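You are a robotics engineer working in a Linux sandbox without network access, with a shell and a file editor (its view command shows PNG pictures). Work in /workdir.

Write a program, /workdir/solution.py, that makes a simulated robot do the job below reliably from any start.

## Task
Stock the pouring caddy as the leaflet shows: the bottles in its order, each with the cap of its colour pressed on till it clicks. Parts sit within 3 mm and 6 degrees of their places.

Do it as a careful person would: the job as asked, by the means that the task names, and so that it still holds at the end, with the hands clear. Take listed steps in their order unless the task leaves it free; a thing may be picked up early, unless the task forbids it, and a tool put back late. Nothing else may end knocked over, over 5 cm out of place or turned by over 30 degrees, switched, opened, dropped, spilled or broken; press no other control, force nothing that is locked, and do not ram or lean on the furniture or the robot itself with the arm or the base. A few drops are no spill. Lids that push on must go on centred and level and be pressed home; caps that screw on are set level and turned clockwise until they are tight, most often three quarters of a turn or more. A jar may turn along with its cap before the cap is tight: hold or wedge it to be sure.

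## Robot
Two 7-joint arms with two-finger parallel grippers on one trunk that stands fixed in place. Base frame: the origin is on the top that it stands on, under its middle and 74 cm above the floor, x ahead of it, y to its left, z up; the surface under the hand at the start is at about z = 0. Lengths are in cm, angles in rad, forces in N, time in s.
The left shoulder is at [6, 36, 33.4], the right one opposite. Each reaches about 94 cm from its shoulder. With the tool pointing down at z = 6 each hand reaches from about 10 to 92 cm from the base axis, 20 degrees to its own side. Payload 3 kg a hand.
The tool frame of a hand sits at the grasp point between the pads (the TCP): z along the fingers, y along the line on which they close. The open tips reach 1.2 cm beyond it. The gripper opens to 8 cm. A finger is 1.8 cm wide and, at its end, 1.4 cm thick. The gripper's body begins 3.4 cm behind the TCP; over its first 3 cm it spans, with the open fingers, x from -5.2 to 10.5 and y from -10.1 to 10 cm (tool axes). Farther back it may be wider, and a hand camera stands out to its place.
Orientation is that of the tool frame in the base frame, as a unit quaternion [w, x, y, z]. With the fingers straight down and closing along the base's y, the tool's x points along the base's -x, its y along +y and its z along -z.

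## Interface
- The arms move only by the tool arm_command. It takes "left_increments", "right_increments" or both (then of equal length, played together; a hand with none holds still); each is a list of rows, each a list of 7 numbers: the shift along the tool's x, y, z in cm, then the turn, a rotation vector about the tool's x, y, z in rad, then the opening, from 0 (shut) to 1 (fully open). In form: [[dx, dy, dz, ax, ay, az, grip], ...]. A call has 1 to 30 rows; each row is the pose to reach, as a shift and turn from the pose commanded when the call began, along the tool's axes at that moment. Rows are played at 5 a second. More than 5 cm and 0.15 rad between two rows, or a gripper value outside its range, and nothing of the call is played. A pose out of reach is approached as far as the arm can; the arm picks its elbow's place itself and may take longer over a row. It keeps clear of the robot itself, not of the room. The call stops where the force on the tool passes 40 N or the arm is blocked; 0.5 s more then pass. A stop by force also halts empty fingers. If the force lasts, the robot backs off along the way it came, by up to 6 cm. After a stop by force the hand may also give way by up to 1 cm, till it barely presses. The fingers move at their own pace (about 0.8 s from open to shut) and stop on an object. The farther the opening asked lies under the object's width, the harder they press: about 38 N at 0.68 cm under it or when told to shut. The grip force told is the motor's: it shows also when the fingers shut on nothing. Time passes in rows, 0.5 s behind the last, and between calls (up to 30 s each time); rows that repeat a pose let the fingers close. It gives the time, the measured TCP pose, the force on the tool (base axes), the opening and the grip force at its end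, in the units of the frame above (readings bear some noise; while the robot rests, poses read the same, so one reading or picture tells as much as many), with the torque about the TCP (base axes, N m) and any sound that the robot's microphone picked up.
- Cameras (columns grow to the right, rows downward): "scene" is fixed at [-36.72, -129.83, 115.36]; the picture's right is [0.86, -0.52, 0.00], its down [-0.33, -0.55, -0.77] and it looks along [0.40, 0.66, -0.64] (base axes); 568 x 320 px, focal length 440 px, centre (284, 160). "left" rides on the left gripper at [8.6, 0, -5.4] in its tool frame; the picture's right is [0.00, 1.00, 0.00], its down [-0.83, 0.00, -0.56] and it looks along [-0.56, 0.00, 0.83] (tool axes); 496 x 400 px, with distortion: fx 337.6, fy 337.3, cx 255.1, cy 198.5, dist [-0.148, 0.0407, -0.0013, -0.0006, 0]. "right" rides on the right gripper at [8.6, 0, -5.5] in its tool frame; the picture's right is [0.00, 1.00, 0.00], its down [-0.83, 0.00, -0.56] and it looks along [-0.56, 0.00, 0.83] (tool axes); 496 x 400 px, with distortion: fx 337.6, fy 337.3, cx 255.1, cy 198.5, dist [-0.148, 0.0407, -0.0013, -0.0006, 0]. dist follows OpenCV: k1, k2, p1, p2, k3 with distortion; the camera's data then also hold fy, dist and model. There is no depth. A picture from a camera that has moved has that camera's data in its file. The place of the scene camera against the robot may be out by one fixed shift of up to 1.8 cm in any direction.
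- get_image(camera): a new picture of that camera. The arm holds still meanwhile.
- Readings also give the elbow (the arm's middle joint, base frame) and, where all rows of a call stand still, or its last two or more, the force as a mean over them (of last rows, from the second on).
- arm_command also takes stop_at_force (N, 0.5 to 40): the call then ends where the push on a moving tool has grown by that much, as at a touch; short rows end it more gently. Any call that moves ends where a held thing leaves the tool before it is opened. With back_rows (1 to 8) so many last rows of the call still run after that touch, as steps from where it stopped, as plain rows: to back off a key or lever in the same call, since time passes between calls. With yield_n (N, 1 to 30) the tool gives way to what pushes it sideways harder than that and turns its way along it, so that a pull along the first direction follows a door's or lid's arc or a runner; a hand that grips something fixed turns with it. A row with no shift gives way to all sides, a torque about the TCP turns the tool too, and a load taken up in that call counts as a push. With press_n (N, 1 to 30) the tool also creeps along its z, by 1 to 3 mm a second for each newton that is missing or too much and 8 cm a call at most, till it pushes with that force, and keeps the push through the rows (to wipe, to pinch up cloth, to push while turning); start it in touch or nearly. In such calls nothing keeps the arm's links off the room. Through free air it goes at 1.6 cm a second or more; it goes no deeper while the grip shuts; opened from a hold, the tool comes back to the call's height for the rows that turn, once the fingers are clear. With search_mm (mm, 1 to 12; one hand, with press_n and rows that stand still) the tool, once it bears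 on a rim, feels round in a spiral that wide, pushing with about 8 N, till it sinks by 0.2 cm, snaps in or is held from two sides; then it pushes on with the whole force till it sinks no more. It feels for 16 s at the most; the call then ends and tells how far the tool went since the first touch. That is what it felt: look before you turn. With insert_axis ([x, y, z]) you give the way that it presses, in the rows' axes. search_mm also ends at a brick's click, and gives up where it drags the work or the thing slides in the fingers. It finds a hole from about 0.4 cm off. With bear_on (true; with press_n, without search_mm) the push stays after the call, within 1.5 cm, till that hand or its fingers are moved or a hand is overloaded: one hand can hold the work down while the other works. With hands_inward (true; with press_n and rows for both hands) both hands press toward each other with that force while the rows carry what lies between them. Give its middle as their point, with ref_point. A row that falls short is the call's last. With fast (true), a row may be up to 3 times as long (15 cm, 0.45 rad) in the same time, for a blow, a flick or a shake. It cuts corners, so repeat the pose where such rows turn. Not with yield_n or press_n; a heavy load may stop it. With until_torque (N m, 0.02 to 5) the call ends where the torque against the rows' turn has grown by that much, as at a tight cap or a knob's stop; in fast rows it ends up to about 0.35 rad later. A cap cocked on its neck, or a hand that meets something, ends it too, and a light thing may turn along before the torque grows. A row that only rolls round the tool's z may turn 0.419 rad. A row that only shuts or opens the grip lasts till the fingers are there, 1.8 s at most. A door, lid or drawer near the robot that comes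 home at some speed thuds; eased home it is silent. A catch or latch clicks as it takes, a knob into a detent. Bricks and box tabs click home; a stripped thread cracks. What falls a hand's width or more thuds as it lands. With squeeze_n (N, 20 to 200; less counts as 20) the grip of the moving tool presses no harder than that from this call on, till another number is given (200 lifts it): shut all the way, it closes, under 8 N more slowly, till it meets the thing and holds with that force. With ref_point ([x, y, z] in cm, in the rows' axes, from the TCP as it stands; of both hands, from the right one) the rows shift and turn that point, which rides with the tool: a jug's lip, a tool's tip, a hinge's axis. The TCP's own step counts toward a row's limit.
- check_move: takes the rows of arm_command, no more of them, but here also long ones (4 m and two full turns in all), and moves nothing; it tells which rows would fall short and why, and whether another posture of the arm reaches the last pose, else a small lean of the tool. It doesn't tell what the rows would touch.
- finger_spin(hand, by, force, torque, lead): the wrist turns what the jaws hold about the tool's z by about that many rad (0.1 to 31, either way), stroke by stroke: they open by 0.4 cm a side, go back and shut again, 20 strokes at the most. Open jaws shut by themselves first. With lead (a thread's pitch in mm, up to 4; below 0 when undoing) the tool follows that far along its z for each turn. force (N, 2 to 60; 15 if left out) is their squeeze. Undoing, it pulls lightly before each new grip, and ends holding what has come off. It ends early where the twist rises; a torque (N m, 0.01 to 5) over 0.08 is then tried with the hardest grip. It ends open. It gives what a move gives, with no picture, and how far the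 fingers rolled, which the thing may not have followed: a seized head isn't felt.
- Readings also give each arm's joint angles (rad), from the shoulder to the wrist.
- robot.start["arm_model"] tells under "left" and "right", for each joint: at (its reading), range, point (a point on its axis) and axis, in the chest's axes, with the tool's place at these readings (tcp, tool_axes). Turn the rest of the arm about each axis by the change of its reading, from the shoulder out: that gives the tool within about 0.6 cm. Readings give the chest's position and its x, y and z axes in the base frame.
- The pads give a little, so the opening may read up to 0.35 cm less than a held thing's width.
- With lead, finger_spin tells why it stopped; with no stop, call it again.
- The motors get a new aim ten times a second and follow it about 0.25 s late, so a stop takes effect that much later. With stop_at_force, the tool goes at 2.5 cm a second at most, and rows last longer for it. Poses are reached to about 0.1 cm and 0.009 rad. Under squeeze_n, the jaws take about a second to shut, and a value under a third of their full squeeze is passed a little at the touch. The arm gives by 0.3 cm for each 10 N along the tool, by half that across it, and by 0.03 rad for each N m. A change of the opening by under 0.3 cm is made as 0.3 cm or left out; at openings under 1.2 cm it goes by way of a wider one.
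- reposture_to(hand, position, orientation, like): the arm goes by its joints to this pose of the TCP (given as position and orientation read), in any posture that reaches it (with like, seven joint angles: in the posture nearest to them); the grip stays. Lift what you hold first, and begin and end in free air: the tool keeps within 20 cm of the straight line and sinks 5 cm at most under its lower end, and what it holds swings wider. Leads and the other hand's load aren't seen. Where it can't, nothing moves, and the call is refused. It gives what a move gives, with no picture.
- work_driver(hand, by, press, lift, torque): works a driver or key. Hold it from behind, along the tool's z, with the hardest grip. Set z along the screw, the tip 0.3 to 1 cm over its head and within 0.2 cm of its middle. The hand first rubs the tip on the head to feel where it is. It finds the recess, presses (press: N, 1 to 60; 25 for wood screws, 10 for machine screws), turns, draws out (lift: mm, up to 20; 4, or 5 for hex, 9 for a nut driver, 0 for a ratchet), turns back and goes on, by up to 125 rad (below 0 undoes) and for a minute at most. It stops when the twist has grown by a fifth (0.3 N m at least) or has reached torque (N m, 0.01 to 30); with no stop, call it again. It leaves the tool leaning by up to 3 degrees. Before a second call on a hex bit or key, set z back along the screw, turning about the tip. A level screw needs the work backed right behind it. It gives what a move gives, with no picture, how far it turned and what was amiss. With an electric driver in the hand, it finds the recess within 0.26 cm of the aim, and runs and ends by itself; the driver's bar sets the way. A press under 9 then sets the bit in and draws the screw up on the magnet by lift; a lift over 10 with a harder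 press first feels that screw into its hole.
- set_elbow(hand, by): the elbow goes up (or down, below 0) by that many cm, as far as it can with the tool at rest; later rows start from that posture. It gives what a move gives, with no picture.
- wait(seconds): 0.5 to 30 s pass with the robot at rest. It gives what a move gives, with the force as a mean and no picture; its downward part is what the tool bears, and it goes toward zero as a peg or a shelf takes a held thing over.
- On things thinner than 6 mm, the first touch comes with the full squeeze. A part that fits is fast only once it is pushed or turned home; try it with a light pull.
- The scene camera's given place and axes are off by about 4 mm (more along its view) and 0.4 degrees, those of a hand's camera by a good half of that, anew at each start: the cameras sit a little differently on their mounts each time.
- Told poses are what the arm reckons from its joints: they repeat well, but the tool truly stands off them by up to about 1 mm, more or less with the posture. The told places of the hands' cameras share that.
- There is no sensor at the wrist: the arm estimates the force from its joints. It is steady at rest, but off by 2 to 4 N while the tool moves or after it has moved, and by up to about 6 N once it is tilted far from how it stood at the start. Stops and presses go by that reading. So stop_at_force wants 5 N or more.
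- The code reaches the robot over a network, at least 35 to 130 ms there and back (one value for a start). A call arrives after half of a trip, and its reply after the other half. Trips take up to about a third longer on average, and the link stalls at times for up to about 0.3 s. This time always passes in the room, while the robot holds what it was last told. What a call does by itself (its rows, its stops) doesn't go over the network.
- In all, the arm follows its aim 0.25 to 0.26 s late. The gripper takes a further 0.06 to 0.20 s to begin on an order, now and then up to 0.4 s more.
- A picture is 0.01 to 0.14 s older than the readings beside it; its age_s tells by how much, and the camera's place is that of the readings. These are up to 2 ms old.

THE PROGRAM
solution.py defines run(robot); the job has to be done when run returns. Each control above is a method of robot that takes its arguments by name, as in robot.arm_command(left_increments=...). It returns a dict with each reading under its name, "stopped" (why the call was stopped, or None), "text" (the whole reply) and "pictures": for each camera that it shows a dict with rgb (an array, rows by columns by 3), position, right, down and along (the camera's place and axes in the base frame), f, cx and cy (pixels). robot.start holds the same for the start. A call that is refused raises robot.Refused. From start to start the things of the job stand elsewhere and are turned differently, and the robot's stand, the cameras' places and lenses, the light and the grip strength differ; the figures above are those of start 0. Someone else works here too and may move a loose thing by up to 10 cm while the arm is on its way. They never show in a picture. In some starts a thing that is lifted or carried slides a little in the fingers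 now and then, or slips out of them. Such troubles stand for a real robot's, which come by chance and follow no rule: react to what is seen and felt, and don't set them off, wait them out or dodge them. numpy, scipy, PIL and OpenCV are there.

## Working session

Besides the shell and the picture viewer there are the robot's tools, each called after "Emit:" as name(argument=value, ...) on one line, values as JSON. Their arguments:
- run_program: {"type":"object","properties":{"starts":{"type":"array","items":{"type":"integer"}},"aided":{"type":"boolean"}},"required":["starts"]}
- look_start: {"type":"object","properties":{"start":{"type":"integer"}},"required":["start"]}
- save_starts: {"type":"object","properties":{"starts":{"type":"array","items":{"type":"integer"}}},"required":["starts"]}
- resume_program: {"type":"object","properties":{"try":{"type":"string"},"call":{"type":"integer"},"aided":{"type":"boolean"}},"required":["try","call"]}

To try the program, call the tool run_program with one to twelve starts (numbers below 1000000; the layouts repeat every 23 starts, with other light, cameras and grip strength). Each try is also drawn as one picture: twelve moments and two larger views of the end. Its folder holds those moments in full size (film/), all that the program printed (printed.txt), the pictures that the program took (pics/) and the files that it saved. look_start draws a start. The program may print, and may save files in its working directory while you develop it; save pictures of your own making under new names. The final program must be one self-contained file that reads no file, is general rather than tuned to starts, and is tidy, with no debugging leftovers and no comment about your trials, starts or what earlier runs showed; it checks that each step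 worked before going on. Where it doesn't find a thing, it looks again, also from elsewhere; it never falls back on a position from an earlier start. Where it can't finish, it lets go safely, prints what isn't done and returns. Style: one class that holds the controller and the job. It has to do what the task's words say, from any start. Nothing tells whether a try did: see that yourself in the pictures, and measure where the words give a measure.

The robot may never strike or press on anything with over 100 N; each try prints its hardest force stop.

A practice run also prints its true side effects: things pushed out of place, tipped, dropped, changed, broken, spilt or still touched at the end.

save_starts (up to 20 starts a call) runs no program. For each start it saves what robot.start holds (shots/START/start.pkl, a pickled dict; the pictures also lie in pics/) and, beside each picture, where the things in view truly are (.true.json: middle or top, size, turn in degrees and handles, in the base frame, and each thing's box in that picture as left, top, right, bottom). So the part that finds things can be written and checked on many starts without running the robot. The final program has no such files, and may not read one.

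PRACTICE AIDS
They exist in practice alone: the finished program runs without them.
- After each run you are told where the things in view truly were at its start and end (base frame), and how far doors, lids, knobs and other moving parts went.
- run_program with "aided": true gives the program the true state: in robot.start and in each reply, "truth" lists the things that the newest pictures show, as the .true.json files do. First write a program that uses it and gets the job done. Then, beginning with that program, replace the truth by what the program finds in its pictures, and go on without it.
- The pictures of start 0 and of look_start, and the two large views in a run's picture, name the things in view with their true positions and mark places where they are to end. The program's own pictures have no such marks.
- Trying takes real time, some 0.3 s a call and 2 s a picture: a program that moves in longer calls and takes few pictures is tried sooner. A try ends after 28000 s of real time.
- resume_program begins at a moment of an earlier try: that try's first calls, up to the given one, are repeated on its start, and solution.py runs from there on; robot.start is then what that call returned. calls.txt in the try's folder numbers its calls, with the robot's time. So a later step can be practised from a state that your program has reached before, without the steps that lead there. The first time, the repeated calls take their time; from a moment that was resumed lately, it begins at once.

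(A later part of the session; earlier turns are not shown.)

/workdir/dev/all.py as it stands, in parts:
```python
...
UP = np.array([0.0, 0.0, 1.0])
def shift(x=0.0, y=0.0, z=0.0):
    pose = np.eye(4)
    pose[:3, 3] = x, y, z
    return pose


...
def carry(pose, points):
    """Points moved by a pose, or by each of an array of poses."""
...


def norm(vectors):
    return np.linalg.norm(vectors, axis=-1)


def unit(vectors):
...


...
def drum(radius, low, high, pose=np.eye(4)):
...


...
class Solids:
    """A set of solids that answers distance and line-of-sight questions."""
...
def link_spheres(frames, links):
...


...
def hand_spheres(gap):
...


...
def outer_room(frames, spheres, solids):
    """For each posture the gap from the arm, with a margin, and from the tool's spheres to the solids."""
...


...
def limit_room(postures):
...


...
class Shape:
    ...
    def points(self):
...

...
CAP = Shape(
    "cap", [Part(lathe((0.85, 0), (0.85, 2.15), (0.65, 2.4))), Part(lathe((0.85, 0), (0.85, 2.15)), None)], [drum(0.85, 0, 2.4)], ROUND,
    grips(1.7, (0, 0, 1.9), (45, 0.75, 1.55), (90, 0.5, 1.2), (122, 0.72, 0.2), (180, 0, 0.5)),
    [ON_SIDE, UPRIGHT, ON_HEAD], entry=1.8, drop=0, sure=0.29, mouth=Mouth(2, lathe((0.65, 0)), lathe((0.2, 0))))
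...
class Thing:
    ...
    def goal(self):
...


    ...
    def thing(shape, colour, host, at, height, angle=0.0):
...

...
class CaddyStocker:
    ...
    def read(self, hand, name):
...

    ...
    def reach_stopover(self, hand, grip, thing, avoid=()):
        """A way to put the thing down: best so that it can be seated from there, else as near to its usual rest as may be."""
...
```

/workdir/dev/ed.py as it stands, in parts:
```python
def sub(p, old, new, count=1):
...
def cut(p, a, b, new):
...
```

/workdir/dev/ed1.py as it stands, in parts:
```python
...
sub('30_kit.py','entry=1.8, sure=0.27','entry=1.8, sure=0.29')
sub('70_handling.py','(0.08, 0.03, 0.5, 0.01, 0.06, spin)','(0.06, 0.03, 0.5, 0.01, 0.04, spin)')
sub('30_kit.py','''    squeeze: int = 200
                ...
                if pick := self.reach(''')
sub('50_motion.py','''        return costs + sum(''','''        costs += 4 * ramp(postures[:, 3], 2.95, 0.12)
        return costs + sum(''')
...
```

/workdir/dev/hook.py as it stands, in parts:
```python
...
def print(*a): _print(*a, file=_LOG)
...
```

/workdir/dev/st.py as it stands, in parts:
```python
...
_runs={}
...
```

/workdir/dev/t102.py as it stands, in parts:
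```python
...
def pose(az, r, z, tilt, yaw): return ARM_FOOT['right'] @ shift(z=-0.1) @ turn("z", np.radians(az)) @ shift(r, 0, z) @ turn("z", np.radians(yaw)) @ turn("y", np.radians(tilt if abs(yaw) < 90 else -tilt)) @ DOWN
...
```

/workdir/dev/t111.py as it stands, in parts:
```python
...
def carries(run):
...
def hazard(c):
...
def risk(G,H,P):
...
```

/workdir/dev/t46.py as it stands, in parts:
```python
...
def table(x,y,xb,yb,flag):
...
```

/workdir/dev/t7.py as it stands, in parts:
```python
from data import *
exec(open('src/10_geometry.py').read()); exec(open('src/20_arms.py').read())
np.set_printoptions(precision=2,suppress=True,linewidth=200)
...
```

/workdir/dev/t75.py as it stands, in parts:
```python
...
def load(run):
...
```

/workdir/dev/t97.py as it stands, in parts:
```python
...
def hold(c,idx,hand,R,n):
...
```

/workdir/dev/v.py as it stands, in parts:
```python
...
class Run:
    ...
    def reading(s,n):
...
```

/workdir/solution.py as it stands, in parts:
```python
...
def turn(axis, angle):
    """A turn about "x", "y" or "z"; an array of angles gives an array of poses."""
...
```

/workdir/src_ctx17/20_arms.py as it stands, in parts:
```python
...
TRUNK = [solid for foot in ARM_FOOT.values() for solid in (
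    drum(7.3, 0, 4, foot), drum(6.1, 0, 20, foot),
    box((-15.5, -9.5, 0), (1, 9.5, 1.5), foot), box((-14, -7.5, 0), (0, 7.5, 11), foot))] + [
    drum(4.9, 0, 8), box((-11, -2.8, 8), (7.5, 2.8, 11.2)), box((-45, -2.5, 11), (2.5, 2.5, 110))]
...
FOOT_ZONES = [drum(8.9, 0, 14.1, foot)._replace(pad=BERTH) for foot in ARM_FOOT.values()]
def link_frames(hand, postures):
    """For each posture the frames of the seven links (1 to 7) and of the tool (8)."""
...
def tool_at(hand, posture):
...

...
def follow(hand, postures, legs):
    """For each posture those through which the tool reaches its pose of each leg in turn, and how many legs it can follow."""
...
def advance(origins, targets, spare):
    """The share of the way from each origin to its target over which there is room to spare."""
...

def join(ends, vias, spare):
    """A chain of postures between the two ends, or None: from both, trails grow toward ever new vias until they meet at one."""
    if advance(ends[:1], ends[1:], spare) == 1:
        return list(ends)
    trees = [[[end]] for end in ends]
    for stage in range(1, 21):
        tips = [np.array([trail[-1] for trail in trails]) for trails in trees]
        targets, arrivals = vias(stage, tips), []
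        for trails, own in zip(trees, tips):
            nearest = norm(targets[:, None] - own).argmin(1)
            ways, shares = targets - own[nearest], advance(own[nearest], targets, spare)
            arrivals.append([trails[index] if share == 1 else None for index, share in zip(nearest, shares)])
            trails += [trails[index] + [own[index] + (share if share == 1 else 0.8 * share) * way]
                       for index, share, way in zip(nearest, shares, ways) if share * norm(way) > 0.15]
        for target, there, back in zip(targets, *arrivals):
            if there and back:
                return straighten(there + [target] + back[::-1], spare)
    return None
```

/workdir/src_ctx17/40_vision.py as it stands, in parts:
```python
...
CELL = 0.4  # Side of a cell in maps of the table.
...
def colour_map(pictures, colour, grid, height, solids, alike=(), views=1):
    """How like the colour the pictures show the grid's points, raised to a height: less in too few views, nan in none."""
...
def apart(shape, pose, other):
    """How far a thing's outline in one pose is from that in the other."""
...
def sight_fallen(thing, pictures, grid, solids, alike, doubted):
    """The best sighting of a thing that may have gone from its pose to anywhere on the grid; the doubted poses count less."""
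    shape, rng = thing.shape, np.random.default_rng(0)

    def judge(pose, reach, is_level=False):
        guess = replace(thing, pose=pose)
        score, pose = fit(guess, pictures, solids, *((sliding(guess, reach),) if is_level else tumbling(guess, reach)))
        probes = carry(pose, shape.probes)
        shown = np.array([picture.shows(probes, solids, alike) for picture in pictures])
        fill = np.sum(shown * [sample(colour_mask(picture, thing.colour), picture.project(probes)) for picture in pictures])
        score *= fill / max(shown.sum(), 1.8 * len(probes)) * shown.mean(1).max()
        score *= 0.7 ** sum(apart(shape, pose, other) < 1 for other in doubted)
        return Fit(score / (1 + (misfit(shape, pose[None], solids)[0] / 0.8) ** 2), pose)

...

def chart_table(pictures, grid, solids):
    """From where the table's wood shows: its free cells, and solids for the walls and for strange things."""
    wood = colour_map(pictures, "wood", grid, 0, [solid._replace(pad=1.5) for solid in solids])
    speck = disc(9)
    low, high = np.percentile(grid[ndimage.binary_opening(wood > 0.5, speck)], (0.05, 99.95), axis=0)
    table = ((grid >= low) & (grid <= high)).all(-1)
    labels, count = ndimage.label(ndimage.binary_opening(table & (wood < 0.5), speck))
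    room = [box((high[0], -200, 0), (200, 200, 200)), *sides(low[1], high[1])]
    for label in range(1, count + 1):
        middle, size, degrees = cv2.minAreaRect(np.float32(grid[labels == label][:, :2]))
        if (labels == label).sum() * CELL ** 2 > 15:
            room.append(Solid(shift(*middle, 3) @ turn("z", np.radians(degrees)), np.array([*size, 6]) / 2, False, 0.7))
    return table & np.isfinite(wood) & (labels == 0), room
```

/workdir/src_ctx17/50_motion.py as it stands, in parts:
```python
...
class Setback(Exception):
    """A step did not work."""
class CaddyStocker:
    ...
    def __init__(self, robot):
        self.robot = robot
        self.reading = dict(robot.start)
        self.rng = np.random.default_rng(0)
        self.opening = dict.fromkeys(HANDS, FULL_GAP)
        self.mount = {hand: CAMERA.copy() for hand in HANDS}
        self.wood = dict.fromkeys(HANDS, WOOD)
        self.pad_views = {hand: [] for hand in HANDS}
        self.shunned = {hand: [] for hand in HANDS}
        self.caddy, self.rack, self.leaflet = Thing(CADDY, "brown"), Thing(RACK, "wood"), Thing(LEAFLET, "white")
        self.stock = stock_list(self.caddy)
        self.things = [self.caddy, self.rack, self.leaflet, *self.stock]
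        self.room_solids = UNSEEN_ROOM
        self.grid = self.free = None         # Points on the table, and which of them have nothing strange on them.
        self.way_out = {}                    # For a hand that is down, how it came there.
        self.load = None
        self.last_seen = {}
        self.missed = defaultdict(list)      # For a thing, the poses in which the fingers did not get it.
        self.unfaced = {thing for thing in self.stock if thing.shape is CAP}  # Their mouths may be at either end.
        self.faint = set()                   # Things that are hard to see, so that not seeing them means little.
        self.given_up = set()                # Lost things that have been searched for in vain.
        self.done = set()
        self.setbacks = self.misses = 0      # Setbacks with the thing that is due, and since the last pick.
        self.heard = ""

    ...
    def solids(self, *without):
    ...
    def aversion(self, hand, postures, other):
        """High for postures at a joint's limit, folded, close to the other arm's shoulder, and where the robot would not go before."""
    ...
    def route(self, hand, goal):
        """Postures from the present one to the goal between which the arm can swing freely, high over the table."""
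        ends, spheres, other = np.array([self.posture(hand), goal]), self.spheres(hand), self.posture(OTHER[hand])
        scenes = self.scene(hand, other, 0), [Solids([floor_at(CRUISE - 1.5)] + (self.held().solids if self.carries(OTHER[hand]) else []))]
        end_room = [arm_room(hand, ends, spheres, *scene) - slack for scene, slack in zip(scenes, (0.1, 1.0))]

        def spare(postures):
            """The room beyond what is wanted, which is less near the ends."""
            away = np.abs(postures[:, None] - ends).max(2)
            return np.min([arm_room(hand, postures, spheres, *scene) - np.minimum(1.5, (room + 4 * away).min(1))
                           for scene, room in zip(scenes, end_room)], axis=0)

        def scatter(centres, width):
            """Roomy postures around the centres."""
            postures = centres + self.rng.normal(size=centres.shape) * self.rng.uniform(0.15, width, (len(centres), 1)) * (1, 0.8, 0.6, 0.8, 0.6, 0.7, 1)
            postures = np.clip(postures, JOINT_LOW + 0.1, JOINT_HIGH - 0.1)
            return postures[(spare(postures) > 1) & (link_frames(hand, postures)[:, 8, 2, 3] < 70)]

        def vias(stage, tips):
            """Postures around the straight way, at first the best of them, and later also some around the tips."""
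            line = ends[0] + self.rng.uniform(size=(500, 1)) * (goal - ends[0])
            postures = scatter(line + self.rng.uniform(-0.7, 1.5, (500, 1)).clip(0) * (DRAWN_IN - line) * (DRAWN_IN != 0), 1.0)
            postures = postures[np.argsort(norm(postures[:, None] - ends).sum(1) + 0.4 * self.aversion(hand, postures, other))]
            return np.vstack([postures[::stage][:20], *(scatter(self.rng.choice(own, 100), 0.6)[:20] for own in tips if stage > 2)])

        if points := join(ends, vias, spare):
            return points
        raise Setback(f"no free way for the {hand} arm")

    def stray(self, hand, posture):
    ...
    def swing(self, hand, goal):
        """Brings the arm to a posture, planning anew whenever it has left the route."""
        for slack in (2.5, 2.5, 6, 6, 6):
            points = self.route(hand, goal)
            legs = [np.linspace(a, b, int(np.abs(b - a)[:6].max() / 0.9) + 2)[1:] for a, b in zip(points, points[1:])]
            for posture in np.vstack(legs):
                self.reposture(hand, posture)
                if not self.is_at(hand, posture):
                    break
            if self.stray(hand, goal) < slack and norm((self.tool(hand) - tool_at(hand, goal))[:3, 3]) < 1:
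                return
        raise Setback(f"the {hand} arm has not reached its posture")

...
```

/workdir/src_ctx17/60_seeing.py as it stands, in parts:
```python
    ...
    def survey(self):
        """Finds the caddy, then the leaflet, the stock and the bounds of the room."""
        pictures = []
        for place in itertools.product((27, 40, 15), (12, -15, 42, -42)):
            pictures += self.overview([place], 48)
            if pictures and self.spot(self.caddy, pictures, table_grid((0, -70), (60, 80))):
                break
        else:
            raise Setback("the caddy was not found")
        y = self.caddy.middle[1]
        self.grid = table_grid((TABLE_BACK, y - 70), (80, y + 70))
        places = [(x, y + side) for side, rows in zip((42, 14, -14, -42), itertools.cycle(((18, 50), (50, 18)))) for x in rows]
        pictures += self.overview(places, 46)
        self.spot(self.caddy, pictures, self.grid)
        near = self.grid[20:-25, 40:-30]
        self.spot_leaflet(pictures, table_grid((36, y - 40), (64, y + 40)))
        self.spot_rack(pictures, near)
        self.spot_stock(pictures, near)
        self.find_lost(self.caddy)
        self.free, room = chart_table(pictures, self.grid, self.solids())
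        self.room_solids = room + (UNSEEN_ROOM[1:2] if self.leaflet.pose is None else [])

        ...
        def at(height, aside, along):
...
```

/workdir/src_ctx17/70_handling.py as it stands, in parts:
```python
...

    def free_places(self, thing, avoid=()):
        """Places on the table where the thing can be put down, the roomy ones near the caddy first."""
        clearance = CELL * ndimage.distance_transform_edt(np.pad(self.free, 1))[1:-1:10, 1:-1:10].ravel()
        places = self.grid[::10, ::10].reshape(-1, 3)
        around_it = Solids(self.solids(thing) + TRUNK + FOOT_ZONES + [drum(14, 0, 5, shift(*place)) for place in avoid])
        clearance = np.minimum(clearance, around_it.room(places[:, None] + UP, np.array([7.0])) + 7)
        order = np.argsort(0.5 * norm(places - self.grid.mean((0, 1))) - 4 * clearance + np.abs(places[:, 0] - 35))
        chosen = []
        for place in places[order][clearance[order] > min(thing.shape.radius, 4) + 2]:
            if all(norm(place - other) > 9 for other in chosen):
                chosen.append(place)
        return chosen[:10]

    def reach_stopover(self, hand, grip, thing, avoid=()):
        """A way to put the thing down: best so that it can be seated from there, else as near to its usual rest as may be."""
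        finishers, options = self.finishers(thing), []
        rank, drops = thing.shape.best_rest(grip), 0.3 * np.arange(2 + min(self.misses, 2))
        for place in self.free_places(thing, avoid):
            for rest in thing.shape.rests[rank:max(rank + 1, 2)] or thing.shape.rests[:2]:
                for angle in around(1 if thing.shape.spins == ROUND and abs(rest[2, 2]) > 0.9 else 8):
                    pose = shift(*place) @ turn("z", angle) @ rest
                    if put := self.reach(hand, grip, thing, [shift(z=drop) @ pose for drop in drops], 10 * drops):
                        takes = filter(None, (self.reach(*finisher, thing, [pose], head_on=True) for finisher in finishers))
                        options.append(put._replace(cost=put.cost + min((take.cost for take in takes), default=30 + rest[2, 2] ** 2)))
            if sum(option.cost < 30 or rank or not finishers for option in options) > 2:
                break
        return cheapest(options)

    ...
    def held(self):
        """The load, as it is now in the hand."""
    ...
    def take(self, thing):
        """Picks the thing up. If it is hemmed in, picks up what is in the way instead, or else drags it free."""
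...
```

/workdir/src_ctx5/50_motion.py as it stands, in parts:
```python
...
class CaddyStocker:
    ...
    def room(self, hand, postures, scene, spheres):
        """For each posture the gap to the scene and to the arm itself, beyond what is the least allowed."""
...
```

```bash
cd /workdir/dev; export OMP_NUM_THREADS=1 OPENBLAS_NUM_THREADS=1; cat > /tmp/e.py <<'E'
from ed import *
sub('40_vision.py','''def chart_table(pictures, grid, solids):
    """From where the table's wood shows: its free cells, and solids for the walls and for strange things."""''','''def chart_table(pictures, grid, solids, fixed):
    """From where the table's wood shows: the cells with nothing fixed or strange on them, and solids for the walls and for strange things."""''')
sub('40_vision.py','return table & np.isfinite(wood) & (labels == 0), room','return table & np.isfinite(colour_map(pictures, "wood", grid, 0, fixed)) & (labels == 0), room')
sub('60_seeing.py','chart_table(pictures, self.grid, self.solids())','chart_table(pictures, self.grid, self.solids(), self.solids(self.caddy, self.rack, *self.stock))')
sub('50_motion.py','which of them have nothing strange on them','which of them have nothing fixed or strange on them')
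cut('70_handling.py','    def free_places','    def reach_stopover','''    def free_places(self, thing, avoid=()):
        """Places on the table where the thing can be put down: first those that are roomy, on its way and far from the table's edges and nooks."""
        margin = CELL * ndimage.distance_transform_edt(np.pad(self.free, 1))[1:-1:10, 1:-1:10].ravel()
        places = self.grid[::10, ::10].reshape(-1, 3)
        around_it = Solids(self.solids(thing) + TRUNK + FOOT_ZONES + [drum(14, 0, 5, shift(*place)) for place in avoid])
        clearance = np.minimum(margin, around_it.room(places[:, None] + UP, np.array([5.0])) + 5)
        way = norm(places - (self.held() if thing.pose is None else thing).middle) + norm(places - self.grid.mean((0, 1)))
        order = np.argsort(0.4 * way - 3 * clearance - np.minimum(margin, 25))
        chosen = []
        for place in places[order][clearance[order] > min(thing.shape.radius, 4) + 2]:
            if all(norm(place - other) > 9 for other in chosen):
                chosen.append(place)
        return chosen[:10]

''')
sub('50_motion.py','''        """Postures from the present one to the goal between which the arm can swing freely, high over the table."""''','''        """Postures on the way to the goal between which the arm can swing freely, high over the table; a load goes as straight as may be."""''')
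sub('50_motion.py','''        if points := join(ends, vias, spare):
            return points
        raise Setback(f"no free way for the {hand} arm")
''','''        if not (points := join(ends, vias, spare)):
            raise Setback(f"no free way for the {hand} arm")
        chain = np.vstack([ends[0], *(np.linspace(a, b, int(np.abs(b - a)[:6].max() / 0.9) + 2)[1:] for a, b in zip(points, points[1:]))])
        if self.carries(hand):
            tighten(hand, chain, spare, lambda postures: self.aversion(hand, postures, other))
        return chain[1:]
''')
sub('50_motion.py','''            points = self.route(hand, goal)
            legs = [np.linspace(a, b, int(np.abs(b - a)[:6].max() / 0.9) + 2)[1:] for a, b in zip(points, points[1:])]
            for posture in np.vstack(legs):
''','''            for posture in self.route(hand, goal):
''')
sub('20_arms.py','''def join(ends''','''def tighten(hand, chain, spare, aversion):
    """Draws the inner postures of a chain toward the tool's straight way, as far as there is room and they get no more awkward."""
    first, last = link_frames(hand, chain[[0, -1]])[:, 8, :3, 3]
    spots, most = np.linspace(first, last, len(chain)), aversion(chain) + 0.5
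    for stride, index in itertools.product((6, 6, 6, 6, 3, 3), range(1, len(chain) - 1)):
        tool = tool_at(hand, chain[index])
        miss = spots[index] - tool[:3, 3]
        if norm(miss) > 1.5:
            path, count = follow(hand, chain[index, None], [shift(*min(stride, norm(miss)) * unit(miss)) @ tool] * 2)
            drawn = path[:, -1]
            if norm(drawn - chain[index]) < 0.6 and aversion(drawn) < most[index] and advance(chain[[index - 1, index + 1]], drawn[[0, 0]], spare).min() == 1:
                chain[index] = drawn[0]


def join(ends''')
E
PYTHONPATH=.:$PYTHONPATH python3 /tmp/e.py
cat > t112.py <<'E'
"tighten on the recorded carries"
from t111 import *
import time
rows=[]
for run in sys.argv[1:]:
    C=carries(run); G=None
    for k in C:
        c,R=at(run,k['n'])
        if G is None: G,H=hazard(c)
        try: hold(c,0,k['hand'],R,k['n'])
        except ValueError: continue
        if c.load.thing.shape.name.split()[-1]!=k['name'].split()[-1]: continue
        h=k['hand']; res=[]
        for on in (0,1):
            T=tighten
            import lib
            if not on: lib.tighten=lambda *a:None
            t=time.time(); c.rng=np.random.default_rng(0)
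            try: Q=np.vstack([c.posture(h),c.route(h,k['Q'][-1])])
            except Setback: Q=None
            lib.tighten=T
            if Q is None: break
            P=link_frames(h,np.vstack([np.linspace(a,b,20) for a,b in zip(Q,Q[1:])]))[:,8,:3,3]
            res+=[norm(np.diff(P,axis=0)).sum(),P[:,2].mean(),len(Q)-1,np.abs(np.diff(Q,axis=0))[:,:6].max(),time.time()-t,100*risk(G,H,P)]
        if len(res)==12: rows.append((k['name'].split()[-1]=='cap',*res))
    _st._runs.clear()
rows=np.array(rows)
for f in (0,1): print(f,(rows[:,0]==f).sum(),rows[rows[:,0]==f,1:].mean(0).reshape(2,6),rows[rows[:,0]==f,1:].max(0).reshape(2,6),sep='\n')
E
python3 t112.py 036_start157 036_start160 036_start152 036_start163 036_start161
```

```text
Traceback (most recent call last):
  File "/workdir/dev/t112.py", line 19, in <module>
    try: Q=np.vstack([c.posture(h),c.route(h,k['Q'][-1])])
                                   ~~~~~~~^^^^^^^^^^^^^^
  File "/workdir/dev/all.py", line 1249, in route
    tighten(hand, chain, spare, lambda postures: self.aversion(hand, postures, other))
    ~~~~~~~^^^^^^^^^^^^^^^^^^^^^^^^^^^^^^^^^^^^^^^^^^^^^^^^^^^^^^^^^^^^^^^^^^^^^^^^^^^
  File "/workdir/dev/all.py", line 375, in tighten
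    path, count = follow(hand, chain[index, None], [shift(*min(stride, norm(miss)) * unit(miss)) @ tool] * 2)
                  ~~~~~~^^^^^^^^^^^^^^^^^^^^^^^^^^^^^^^^^^^^^^^^^^^^^^^^^^^^^^^^^^^^^^^^^^^^^^^^^^^^^^^^^^^^^
  File "/workdir/dev/all.py", line 336, in follow
    error = np.c_[(goals - tools)[:, :3, 3] / 100, np.cross(tools[:, :3, :3], goals[:, :3, :3], axis=1).sum(2) / 2]
                                                                              ~~~~~^^^^^^^^^^^
IndexError: too many indices for array: array is 2-dimensional, but 3 were indexed
```

```bash
cd /workdir/dev; export OMP_NUM_THREADS=1 OPENBLAS_NUM_THREADS=1; cat > /tmp/e.py <<'E'
from ed import *
sub('20_arms.py','''            path, count = follow(hand, chain[index, None], [shift(*min(stride, norm(miss)) * unit(miss)) @ tool] * 2)
            drawn = path[:, -1]
''','''            drawn = follow(hand, chain[index, None], [shift(*min(stride, norm(miss)) * unit(miss)) @ tool[None]])[0][0]
''')
E
PYTHONPATH=.:$PYTHONPATH python3 /tmp/e.py; python3 t112.py 036_start157 036_start160 036_start152 036_start163 036_start161
```

```text
Traceback (most recent call last):
  File "/workdir/dev/t112.py", line 26, in <module>
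    _st._runs.clear()
    ^^^
NameError: name '_st' is not defined
```

```bash
cd /workdir/dev; export OMP_NUM_THREADS=1 OPENBLAS_NUM_THREADS=1; sed -i 's/^import time/import time\nimport st as _st/' t112.py; python3 t112.py 036_start157 036_start160 036_start152 036_start163 036_start161
```

```text
0
77
[[39.37 22.34  2.09  0.56  0.28 10.84]
 [35.95 21.26  2.09  0.6   0.33  9.24]]
[[118.53  31.16   7.     0.89   1.84  24.82]
 [105.63  26.27   7.     1.3    2.07  23.3 ]]
1
58
[[60.94 18.44  2.53  0.66  0.41 10.29]
 [53.38 16.56  2.53  0.73  0.52  6.05]]
[[195.31  27.9    6.     0.9    1.14  29.42]
 [116.31  21.29   6.     1.39   1.42  14.75]]
```

```bash
cd /workdir/dev; export OMP_NUM_THREADS=1 OPENBLAS_NUM_THREADS=1; cat > t113.py <<'E'
"stopovers with the new order of places"
from t111 import *
import time
import st as _st
def refree(c):
    bad=~c.free; lab,n=ndimage.label(bad); p=c.grid.reshape(-1,1,3)
    strange=(Solids(c.room_solids+c.leaflet.solids+TRUNK).room(p+UP,np.zeros(1))<1.5).reshape(bad.shape)
    low,high=c.grid[c.free].min(0),c.grid[c.free].max(0)
    c.free=((c.grid>=low)&(c.grid<=high)).all(-1)&~strange&(c.free|(np.abs(c.grid[...,1]-c.grid[...,1].mean())<52))
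rows=[]
for run in sys.argv[1:]:
    C=carries(run); G=None
    for k in C:
        if k['kind']!='stopover' or 'cap' not in k['name']: continue
        c,R=at(run,k['n'])
        if G is None: G,H=hazard(c)
        hold(c,0,k['hand'],R,k['n']); th,h,g=c.load
        if th.shape is not CAP: continue
        refree(c); t=time.time(); put=c.reach_stopover(h,g,th); t=time.time()-t
        P=link_frames(h,np.vstack([np.linspace(a,b,20) for Q in [np.vstack([c.posture(h),c.route(h,put.posture)])] for a,b in zip(Q,Q[1:])]))[:,8,:3,3]
        s=th.goal[:3,3]+5*UP; r=[norm(np.diff(k['P'],axis=0)).sum(),norm(k['P'][-1]-s),100*risk(G,H,k['P']),100*risk(G,H,np.linspace(k['P'][-1],s,20)),norm(np.diff(P,axis=0)).sum(),norm(P[-1]-s),100*risk(G,H,P),100*risk(G,H,np.linspace(P[-1],s,20)),put.cost,t]
        rows.append(r); print(run[-3:],k['n'],h[0],P[0,:2].round(0),'old',k['P'][-1,:2].round(0),'new',put.pose[:2,3].round(0),'cost %.1f t %.1f'%(put.cost,t))
    _st._runs.clear()
print(np.mean(rows,0))
E
python3 t113.py 036_start157 036_start160 036_start152 036_start163 036_start161 036_start158 036_start155
```

```text
157 201 l [ 43. -25.] old [34. 66.] new [ 46. -20.] cost 8.7 t 1.4
157 252 l [11. -4.] old [33. 67.] new [33. 46.] cost 11.9 t 1.5
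157 318 l [47.  7.] old [33. 67.] new [33. 46.] cost 11.2 t 1.4
157 376 r [15.  8.] old [ 58. -33.] new [ 13. -14.] cost 17.3 t 3.6
157 426 r [ 42. -29.] old [ 59. -34.] new [ 46. -20.] cost 11.3 t 1.1
157 483 r [18. 13.] old [ 58. -33.] new [ 46. -20.] cost 9.7 t 2.7
160 336 r [29. 22.] old [62. 13.] new [13. 14.] cost 10.7 t 1.4
160 409 l [10. 21.] old [29. 93.] new [18. 72.] cost 10.3 t 1.0
160 487 l [18. 45.] old [29. 93.] new [17. 72.] cost 13.9 t 1.1
160 598 r [38. 20.] old [62. 13.] new [41. 16.] cost 9.7 t 2.1
160 649 l [15. 49.] old [30. 93.] new [19. 73.] cost 11.4 t 1.6
152 212 r [ 39. -48.] old [38. 16.] new [ 58. -55.] cost 10.0 t 0.9
152 277 r [ 33. -51.] old [38. 16.] new [ 58. -55.] cost 9.5 t 0.9
152 330 r [ 51. -21.] old [38. 16.] new [29. 12.] cost 8.6 t 1.7
152 382 l [ 17. -19.] old [38. 16.] new [29. 12.] cost 9.2 t 2.1
152 448 l [ 19. -13.] old [38. 16.] new [29. 12.] cost 9.2 t 2.2
152 506 r [ 43. -30.] old [38. 16.] new [29. 11.] cost 10.8 t 2.0
163 212 r [32. 14.] old [53. -1.] new [19. 11.] cost 34.3 t 1.9
163 269 l [17. 59.] old [33. 96.] new [19. 75.] cost 8.1 t 1.0
163 358 r [54. 19.] old [54. -1.] new [62. -2.] cost 8.3 t 3.6
163 442 l [34.  6.] old [34. 95.] new [29. 75.] cost 10.8 t 2.6
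163 511 r [22. 20.] old [54. -1.] new [22. 17.] cost 10.0 t 2.8
161 207 l [ 19. -21.] old [38. 28.] new [29. 17.] cost 13.9 t 2.5
161 317 r [ 17. -45.] old [34. 32.] new [30. 15.] cost 13.7 t 2.5
161 400 r [ 19. -46.] old [34. 20.] new [29. 15.] cost 11.6 t 1.8
161 475 l [ 15. -23.] old [34. 32.] new [29. 15.] cost 10.3 t 2.3
161 549 r [ 46. -27.] old [34. 32.] new [29. 15.] cost 10.6 t 2.0
158 236 r [20.  5.] old [ 46. -39.] new [29. 36.] cost 8.8 t 2.8
158 297 l [ 31. -16.] old [34. 57.] new [33. 36.] cost 15.2 t 4.1
158 368 l [46. -7.] old [34. 57.] new [ 13. -12.] cost 12.2 t 3.7
158 826 l [ 33. -35.] old [40. 55.] new [ 13. -12.] cost 19.0 t 2.5
158 856 l [44. 57.] old [33. 58.] new [34. 46.] cost 11.3 t 1.5
158 907 l [43. -9.] old [33. 58.] new [35. 38.] cost 12.0 t 3.1
155 231 l [23. -9.] old [34. 73.] new [17. -8.] cost 9.4 t 2.4
155 289 r [16.  6.] old [ 49. -18.] new [18.  2.] cost 12.1 t 2.7
155 339 r [13. 20.] old [ 50. -19.] new [17.  2.] cost 11.3 t 2.2
155 406 r [15. 15.] old [ 50. -19.] new [18. -0.] cost 10.6 t 1.9
155 479 r [27. -4.] old [ 50. -19.] new [22. -2.] cost 12.3 t 1.9
155 547 r [13.  9.] old [ 50. -19.] new [22. -2.] cost 10.7 t 1.2
[71.36 45.05 12.78  3.55 42.32 34.52  5.71  3.97 11.79  2.1 ]
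```

```bash
cd /workdir/dev; export OMP_NUM_THREADS=1 OPENBLAS_NUM_THREADS=1; cat > /tmp/e.py <<'E'
from ed import *
sub('70_handling.py','np.argsort(0.4 * way - 3 * clearance - np.minimum(margin, 25))','np.argsort(0.4 * way + 0.4 * np.abs(places[:, 0] - 35) - 3 * clearance - np.minimum(margin, 25))')
sub('70_handling.py','for place in self.free_places(thing, avoid):','for count, place in enumerate(self.free_places(thing, avoid)):')
sub('70_handling.py','cost=put.cost + min((take.cost','cost=put.cost + 0.7 * count + min((take.cost')
sub('70_handling.py','''            if sum(option.cost < 30 or rank or not finishers for option in options) > 2:
''','''            if any(option.cost < 10 + 2.5 * count for option in options) or len(options) > 2 and (rank or not finishers):
''')
E
PYTHONPATH=.:$PYTHONPATH python3 /tmp/e.py; python3 t113.py 036_start157 036_start160 036_start152 036_start163 036_start161 036_start158 036_start155 | cut -d' ' -f1,2,3- | sed 's/old.*new/>/' | tr -s ' ' | paste - - ; grep "put stopover" ../runs/036_start163/log.txt | head -2;  grep "pick.*cap" ../runs/036_start163/log.txt | head -3
```

```text
157 201 l [ 43. -25.] > [ 46. -20.] cost 9.4 t 1.7	157 252 l [11. -4.] > [33. 46.] cost 11.9 t 1.5
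157 318 l [47. 7.] > [33. 46.] cost 11.2 t 1.7	157 376 r [15. 8.] > [ 31. -22.] cost 23.1 t 2.3
157 426 r [ 42. -29.] > [ 46. -20.] cost 11.3 t 1.2	157 483 r [18. 13.] > [ 31. -22.] cost 22.5 t 2.4
160 336 r [29. 22.] > [58. 10.] cost 14.2 t 1.8	160 409 l [10. 21.] > [30. 76.] cost 10.3 t 0.9
160 487 l [18. 45.] > [29. 77.] cost 13.1 t 2.2	160 598 r [38. 20.] > [37. 21.] cost 9.3 t 1.6
160 649 l [15. 49.] > [31. 76.] cost 10.9 t 2.0	152 212 r [ 39. -48.] > [30. 11.] cost 8.6 t 1.6
152 277 r [ 33. -51.] > [30. 11.] cost 9.5 t 1.6	152 330 r [ 51. -21.] > [29. 12.] cost 8.6 t 1.7
152 382 l [ 17. -19.] > [29. 12.] cost 9.2 t 2.1	152 448 l [ 19. -13.] > [29. 12.] cost 9.2 t 2.2
152 506 r [ 43. -30.] > [29. 11.] cost 10.8 t 2.3	163 212 r [32. 14.] > [22. 13.] cost 15.5 t 2.0
163 269 l [17. 59.] > [31. 79.] cost 7.9 t 1.0	163 358 r [54. 19.] > [53. 8.] cost 9.9 t 2.1
163 442 l [34. 6.] > [29. 75.] cost 10.8 t 1.9	163 511 r [22. 20.] > [22. 17.] cost 10.0 t 3.2
161 207 l [ 19. -21.] > [37. 25.] cost 9.7 t 3.9	161 317 r [ 17. -45.] > [30. 15.] cost 14.4 t 1.9
161 400 r [ 19. -46.] > [29. 15.] cost 12.3 t 1.9	161 475 l [ 15. -23.] > [29. 15.] cost 10.3 t 2.3
161 549 r [ 46. -27.] > [29. 15.] cost 10.6 t 3.4	158 236 r [20. 5.] > [33. 36.] cost 8.8 t 1.8
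158 297 l [ 31. -16.] > [ 13. -12.] cost 16.1 t 4.0	158 368 l [46. -7.] > [33. 37.] cost 13.9 t 2.6
158 826 l [ 33. -35.] > [ 13. -12.] cost 21.1 t 2.2	158 856 l [44. 57.] > [45. 49.] cost 9.9 t 2.3
158 907 l [43. -9.] > [35. 38.] cost 12.7 t 1.5	155 231 l [23. -9.] > [17. -8.] cost 10.1 t 3.7
155 289 r [16. 6.] > [17. -8.] cost 15.4 t 2.4	155 339 r [13. 20.] > [17. -6.] cost 15.5 t 4.9
155 406 r [15. 15.] > [27. 6.] cost 17.3 t 2.6	155 479 r [27. -4.] > [22. -2.] cost 12.3 t 1.7
155 547 r [13. 9.] > [22. -2.] cost 10.7 t 1.2	[71.36 45.05 12.78 3.55 42.8 32.92 5.48 3.69 12.25 2.18]
  [212] put stopover [53.15 -1.49  0.85] cost 10.6 q[ 1.58  0.51 -0.86  2.23  1.65  0.32 -1.45]
  [269] put stopover [33.15 96.2   0.85] cost 8.1 q[-1.27  0.7  -0.    1.51  0.52  1.26  0.84]
  [202] pick green cap [34.1  15.35  0.85] right lean 32 w1.7 cost 5.0 q[ 1.64  0.35 -0.4   2.44  0.69 -0.17 -0.24] cpu 2.4
  [224] pick green cap [54.   -0.65  0.85] left lean 45 w1.7 cost 4.8 q[ 0.55  0.6  -0.15  1.76  0.85  1.29  0.74] cpu 0.3
  [257] pick red cap [15.58 57.23  0.85] left lean 32 w1.7 cost 6.1 q[-0.93 -0.19 -0.14  2.79 -0.13  1.09 -0.08] cpu 0.7
```

```bash
cd /workdir/dev; export OMP_NUM_THREADS=1 OPENBLAS_NUM_THREADS=1; cat > /tmp/e.py <<'E'
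from ed import *
sub('70_handling.py','cost=put.cost + 0.7 * count + min((take.cost','cost=put.cost + 0.5 * count + min((take.cost')
sub('70_handling.py','option.cost < 10 + 2.5 * count','option.cost < 10 + 1.3 * count')
sub('70_handling.py','return chosen[:10]','return chosen[:14]')
E
PYTHONPATH=.:$PYTHONPATH python3 /tmp/e.py; python3 t113.py 036_start157 036_start160 036_start152 036_start163 036_start161 036_start158 036_start155 | sed 's/old.*new/>/' | tr -s ' ' | awk '$(NF-2)>12.5 || $NF>5' | paste - -; grep -h "put stopover" ../runs/03[36]_*/log.txt | sed 's/.*cost //' | awk '{s+=$1; n++; if($1>12.5)k++} END{print s/n,k/n}'
```

```text
157 376 r [15. 8.] > [ 46. -16.] cost 15.2 t 4.1	157 483 r [18. 13.] > [ 46. -20.] cost 13.7 t 2.7
160 336 r [29. 22.] > [58. 10.] cost 12.8 t 1.5	160 487 l [18. 45.] > [29. 77.] cost 13.1 t 2.4
163 212 r [32. 14.] > [22. 13.] cost 14.5 t 1.8	161 317 r [ 17. -45.] > [30. 15.] cost 14.2 t 3.2
158 297 l [ 31. -16.] > [ 13. -12.] cost 15.9 t 3.6	158 826 l [ 33. -35.] > [35. 38.] cost 16.0 t 3.0
155 289 r [16. 6.] > [47. -6.] cost 14.0 t 2.5	155 339 r [13. 20.] > [17. -6.] cost 14.3 t 5.3
155 406 r [15. 15.] > [17. -8.] cost 14.6 t 5.1	
14.0241 0.290123
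```

```bash
cd /workdir/dev; export OMP_NUM_THREADS=1 OPENBLAS_NUM_THREADS=1; cat > /tmp/a.py <<'E'
from t97 import *
for n in (549,651,747,803,1209,1370,1525,1534):
    c,R=at('036_start158',n); h='right'; T=c.tool(h); F=link_frames(h,c.posture(h))
    sp=hand_spheres(float(c.read(h,'finger_gap'))); P=carry(T,sp[:,:3]); L,r=link_spheres(F,range(2,7))
    f0=R.reading(n-1)['right_wrist_force']
    print(n,T[:3,3].round(1),'z',T[:3,2].round(2),'dF',(c.read(h,'wrist_force')-f0).round(0),'low %.2f'%(P[:,2]-sp[:,3]).min(),(P[:,2]-sp[:,3]).argmin(),'far %.1f'%(P[:,0]+sp[:,3]).max(),'links low %.1f far %.1f'%((L[0,:,2]-r).min(),(L[0,:,0]+r).max()),
      'leaflet %.1f'%outer_room(F,sp,Solids(c.leaflet.solids))[0],'things %.1f'%outer_room(F,sp,Solids(c.solids(c.leaflet,c.stock[9])))[0],'qroom %.2f'%limit_room(c.posture(h)).min())
E
PYTHONPATH=.:$PYTHONPATH python3 /tmp/a.py
```

```text
549 [ 72.1 -18.6   2.9] z [ 0.72  0.38 -0.58] dF [-0. -1. -0.] low 1.26 60 far 74.9 links low 8.5 far 70.3 leaflet 0.5 things 2.6 qroom 0.19
651 [ 70.1 -19.4   3.6] z [ 0.72  0.59 -0.36] dF [-0.  1. -0.] low 0.26 63 far 73.9 links low 5.2 far 67.0 leaflet 3.0 things 0.8 qroom 0.41
747 [ 70.  -19.6   3. ] z [ 0.75  0.52 -0.42] dF [-1. -1.  0.] low 0.10 63 far 73.2 links low 5.8 far 63.4 leaflet 2.5 things 0.9 qroom 0.10
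803 [ 71.1 -18.8   2. ] z [ 0.75  0.37 -0.54] dF [ 1. -1.  1.] low 0.04 60 far 73.6 links low 7.0 far 65.7 leaflet 0.6 things 4.2 qroom 0.12
1209 [ 70.8 -19.    2.3] z [ 0.77  0.4  -0.49] dF [-1. -1.  1.] low -0.03 60 far 73.3 links low 6.4 far 63.1 leaflet 0.9 things 4.2 qroom 0.00
1370 [ 71.2 -18.9   2.7] z [ 0.76  0.46 -0.46] dF [-1.  1.  2.] low 0.03 63 far 73.9 links low 6.2 far 63.2 leaflet 1.4 things 4.2 qroom 0.01
1525 [ 69.8 -19.6   3.8] z [ 0.69  0.52 -0.5 ] dF [-0.  1. -0.] low 1.48 63 far 73.5 links low 0.2 far 66.9 leaflet 2.5 things 4.2 qroom 0.01
1534 [ 70.7 -21.4   3.4] z [ 0.75  0.41 -0.51] dF [1. 1. 0.] low 1.12 63 far 73.9 links low 0.1 far 65.2 leaflet 3.3 things 4.2 qroom 0.01
```

```bash
cd /workdir/dev; export OMP_NUM_THREADS=1 OPENBLAS_NUM_THREADS=1; cat > /tmp/e.py <<'E'
from ed import *
sub('40_vision.py','''        score *= 0.7 ** sum(apart(shape, pose, other) < 1 for other in doubted)
''','''        for other in doubted:
            score *= 0.7 if apart(shape, pose, other) < 1 else 0.9 if norm(carry(pose - other, shape.middle)) < 1.5 else 1
''')
sub('40_vision.py','the doubted poses count less.','the doubted poses and their places count less.')
E
PYTHONPATH=.:$PYTHONPATH python3 /tmp/e.py; python3 - <<'E'
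from lib import *
a,b=shift(1,2,3),shift(1,2,4)@turn('x',.3)
print(norm(carry(a-b,CAP.middle)),norm(carry(a,[CAP.middle])-carry(b,[CAP.middle])))
E
cd ..; python3 dev/build.py final; python3 dev/lint.py solution.py; cp solution.py dev/final_ctx18a.py; python3 dev/build.py dev
```

```text
[1.01] [1.01]
2157 lines
unknown attrs {'FAR'}
2364 lines
```

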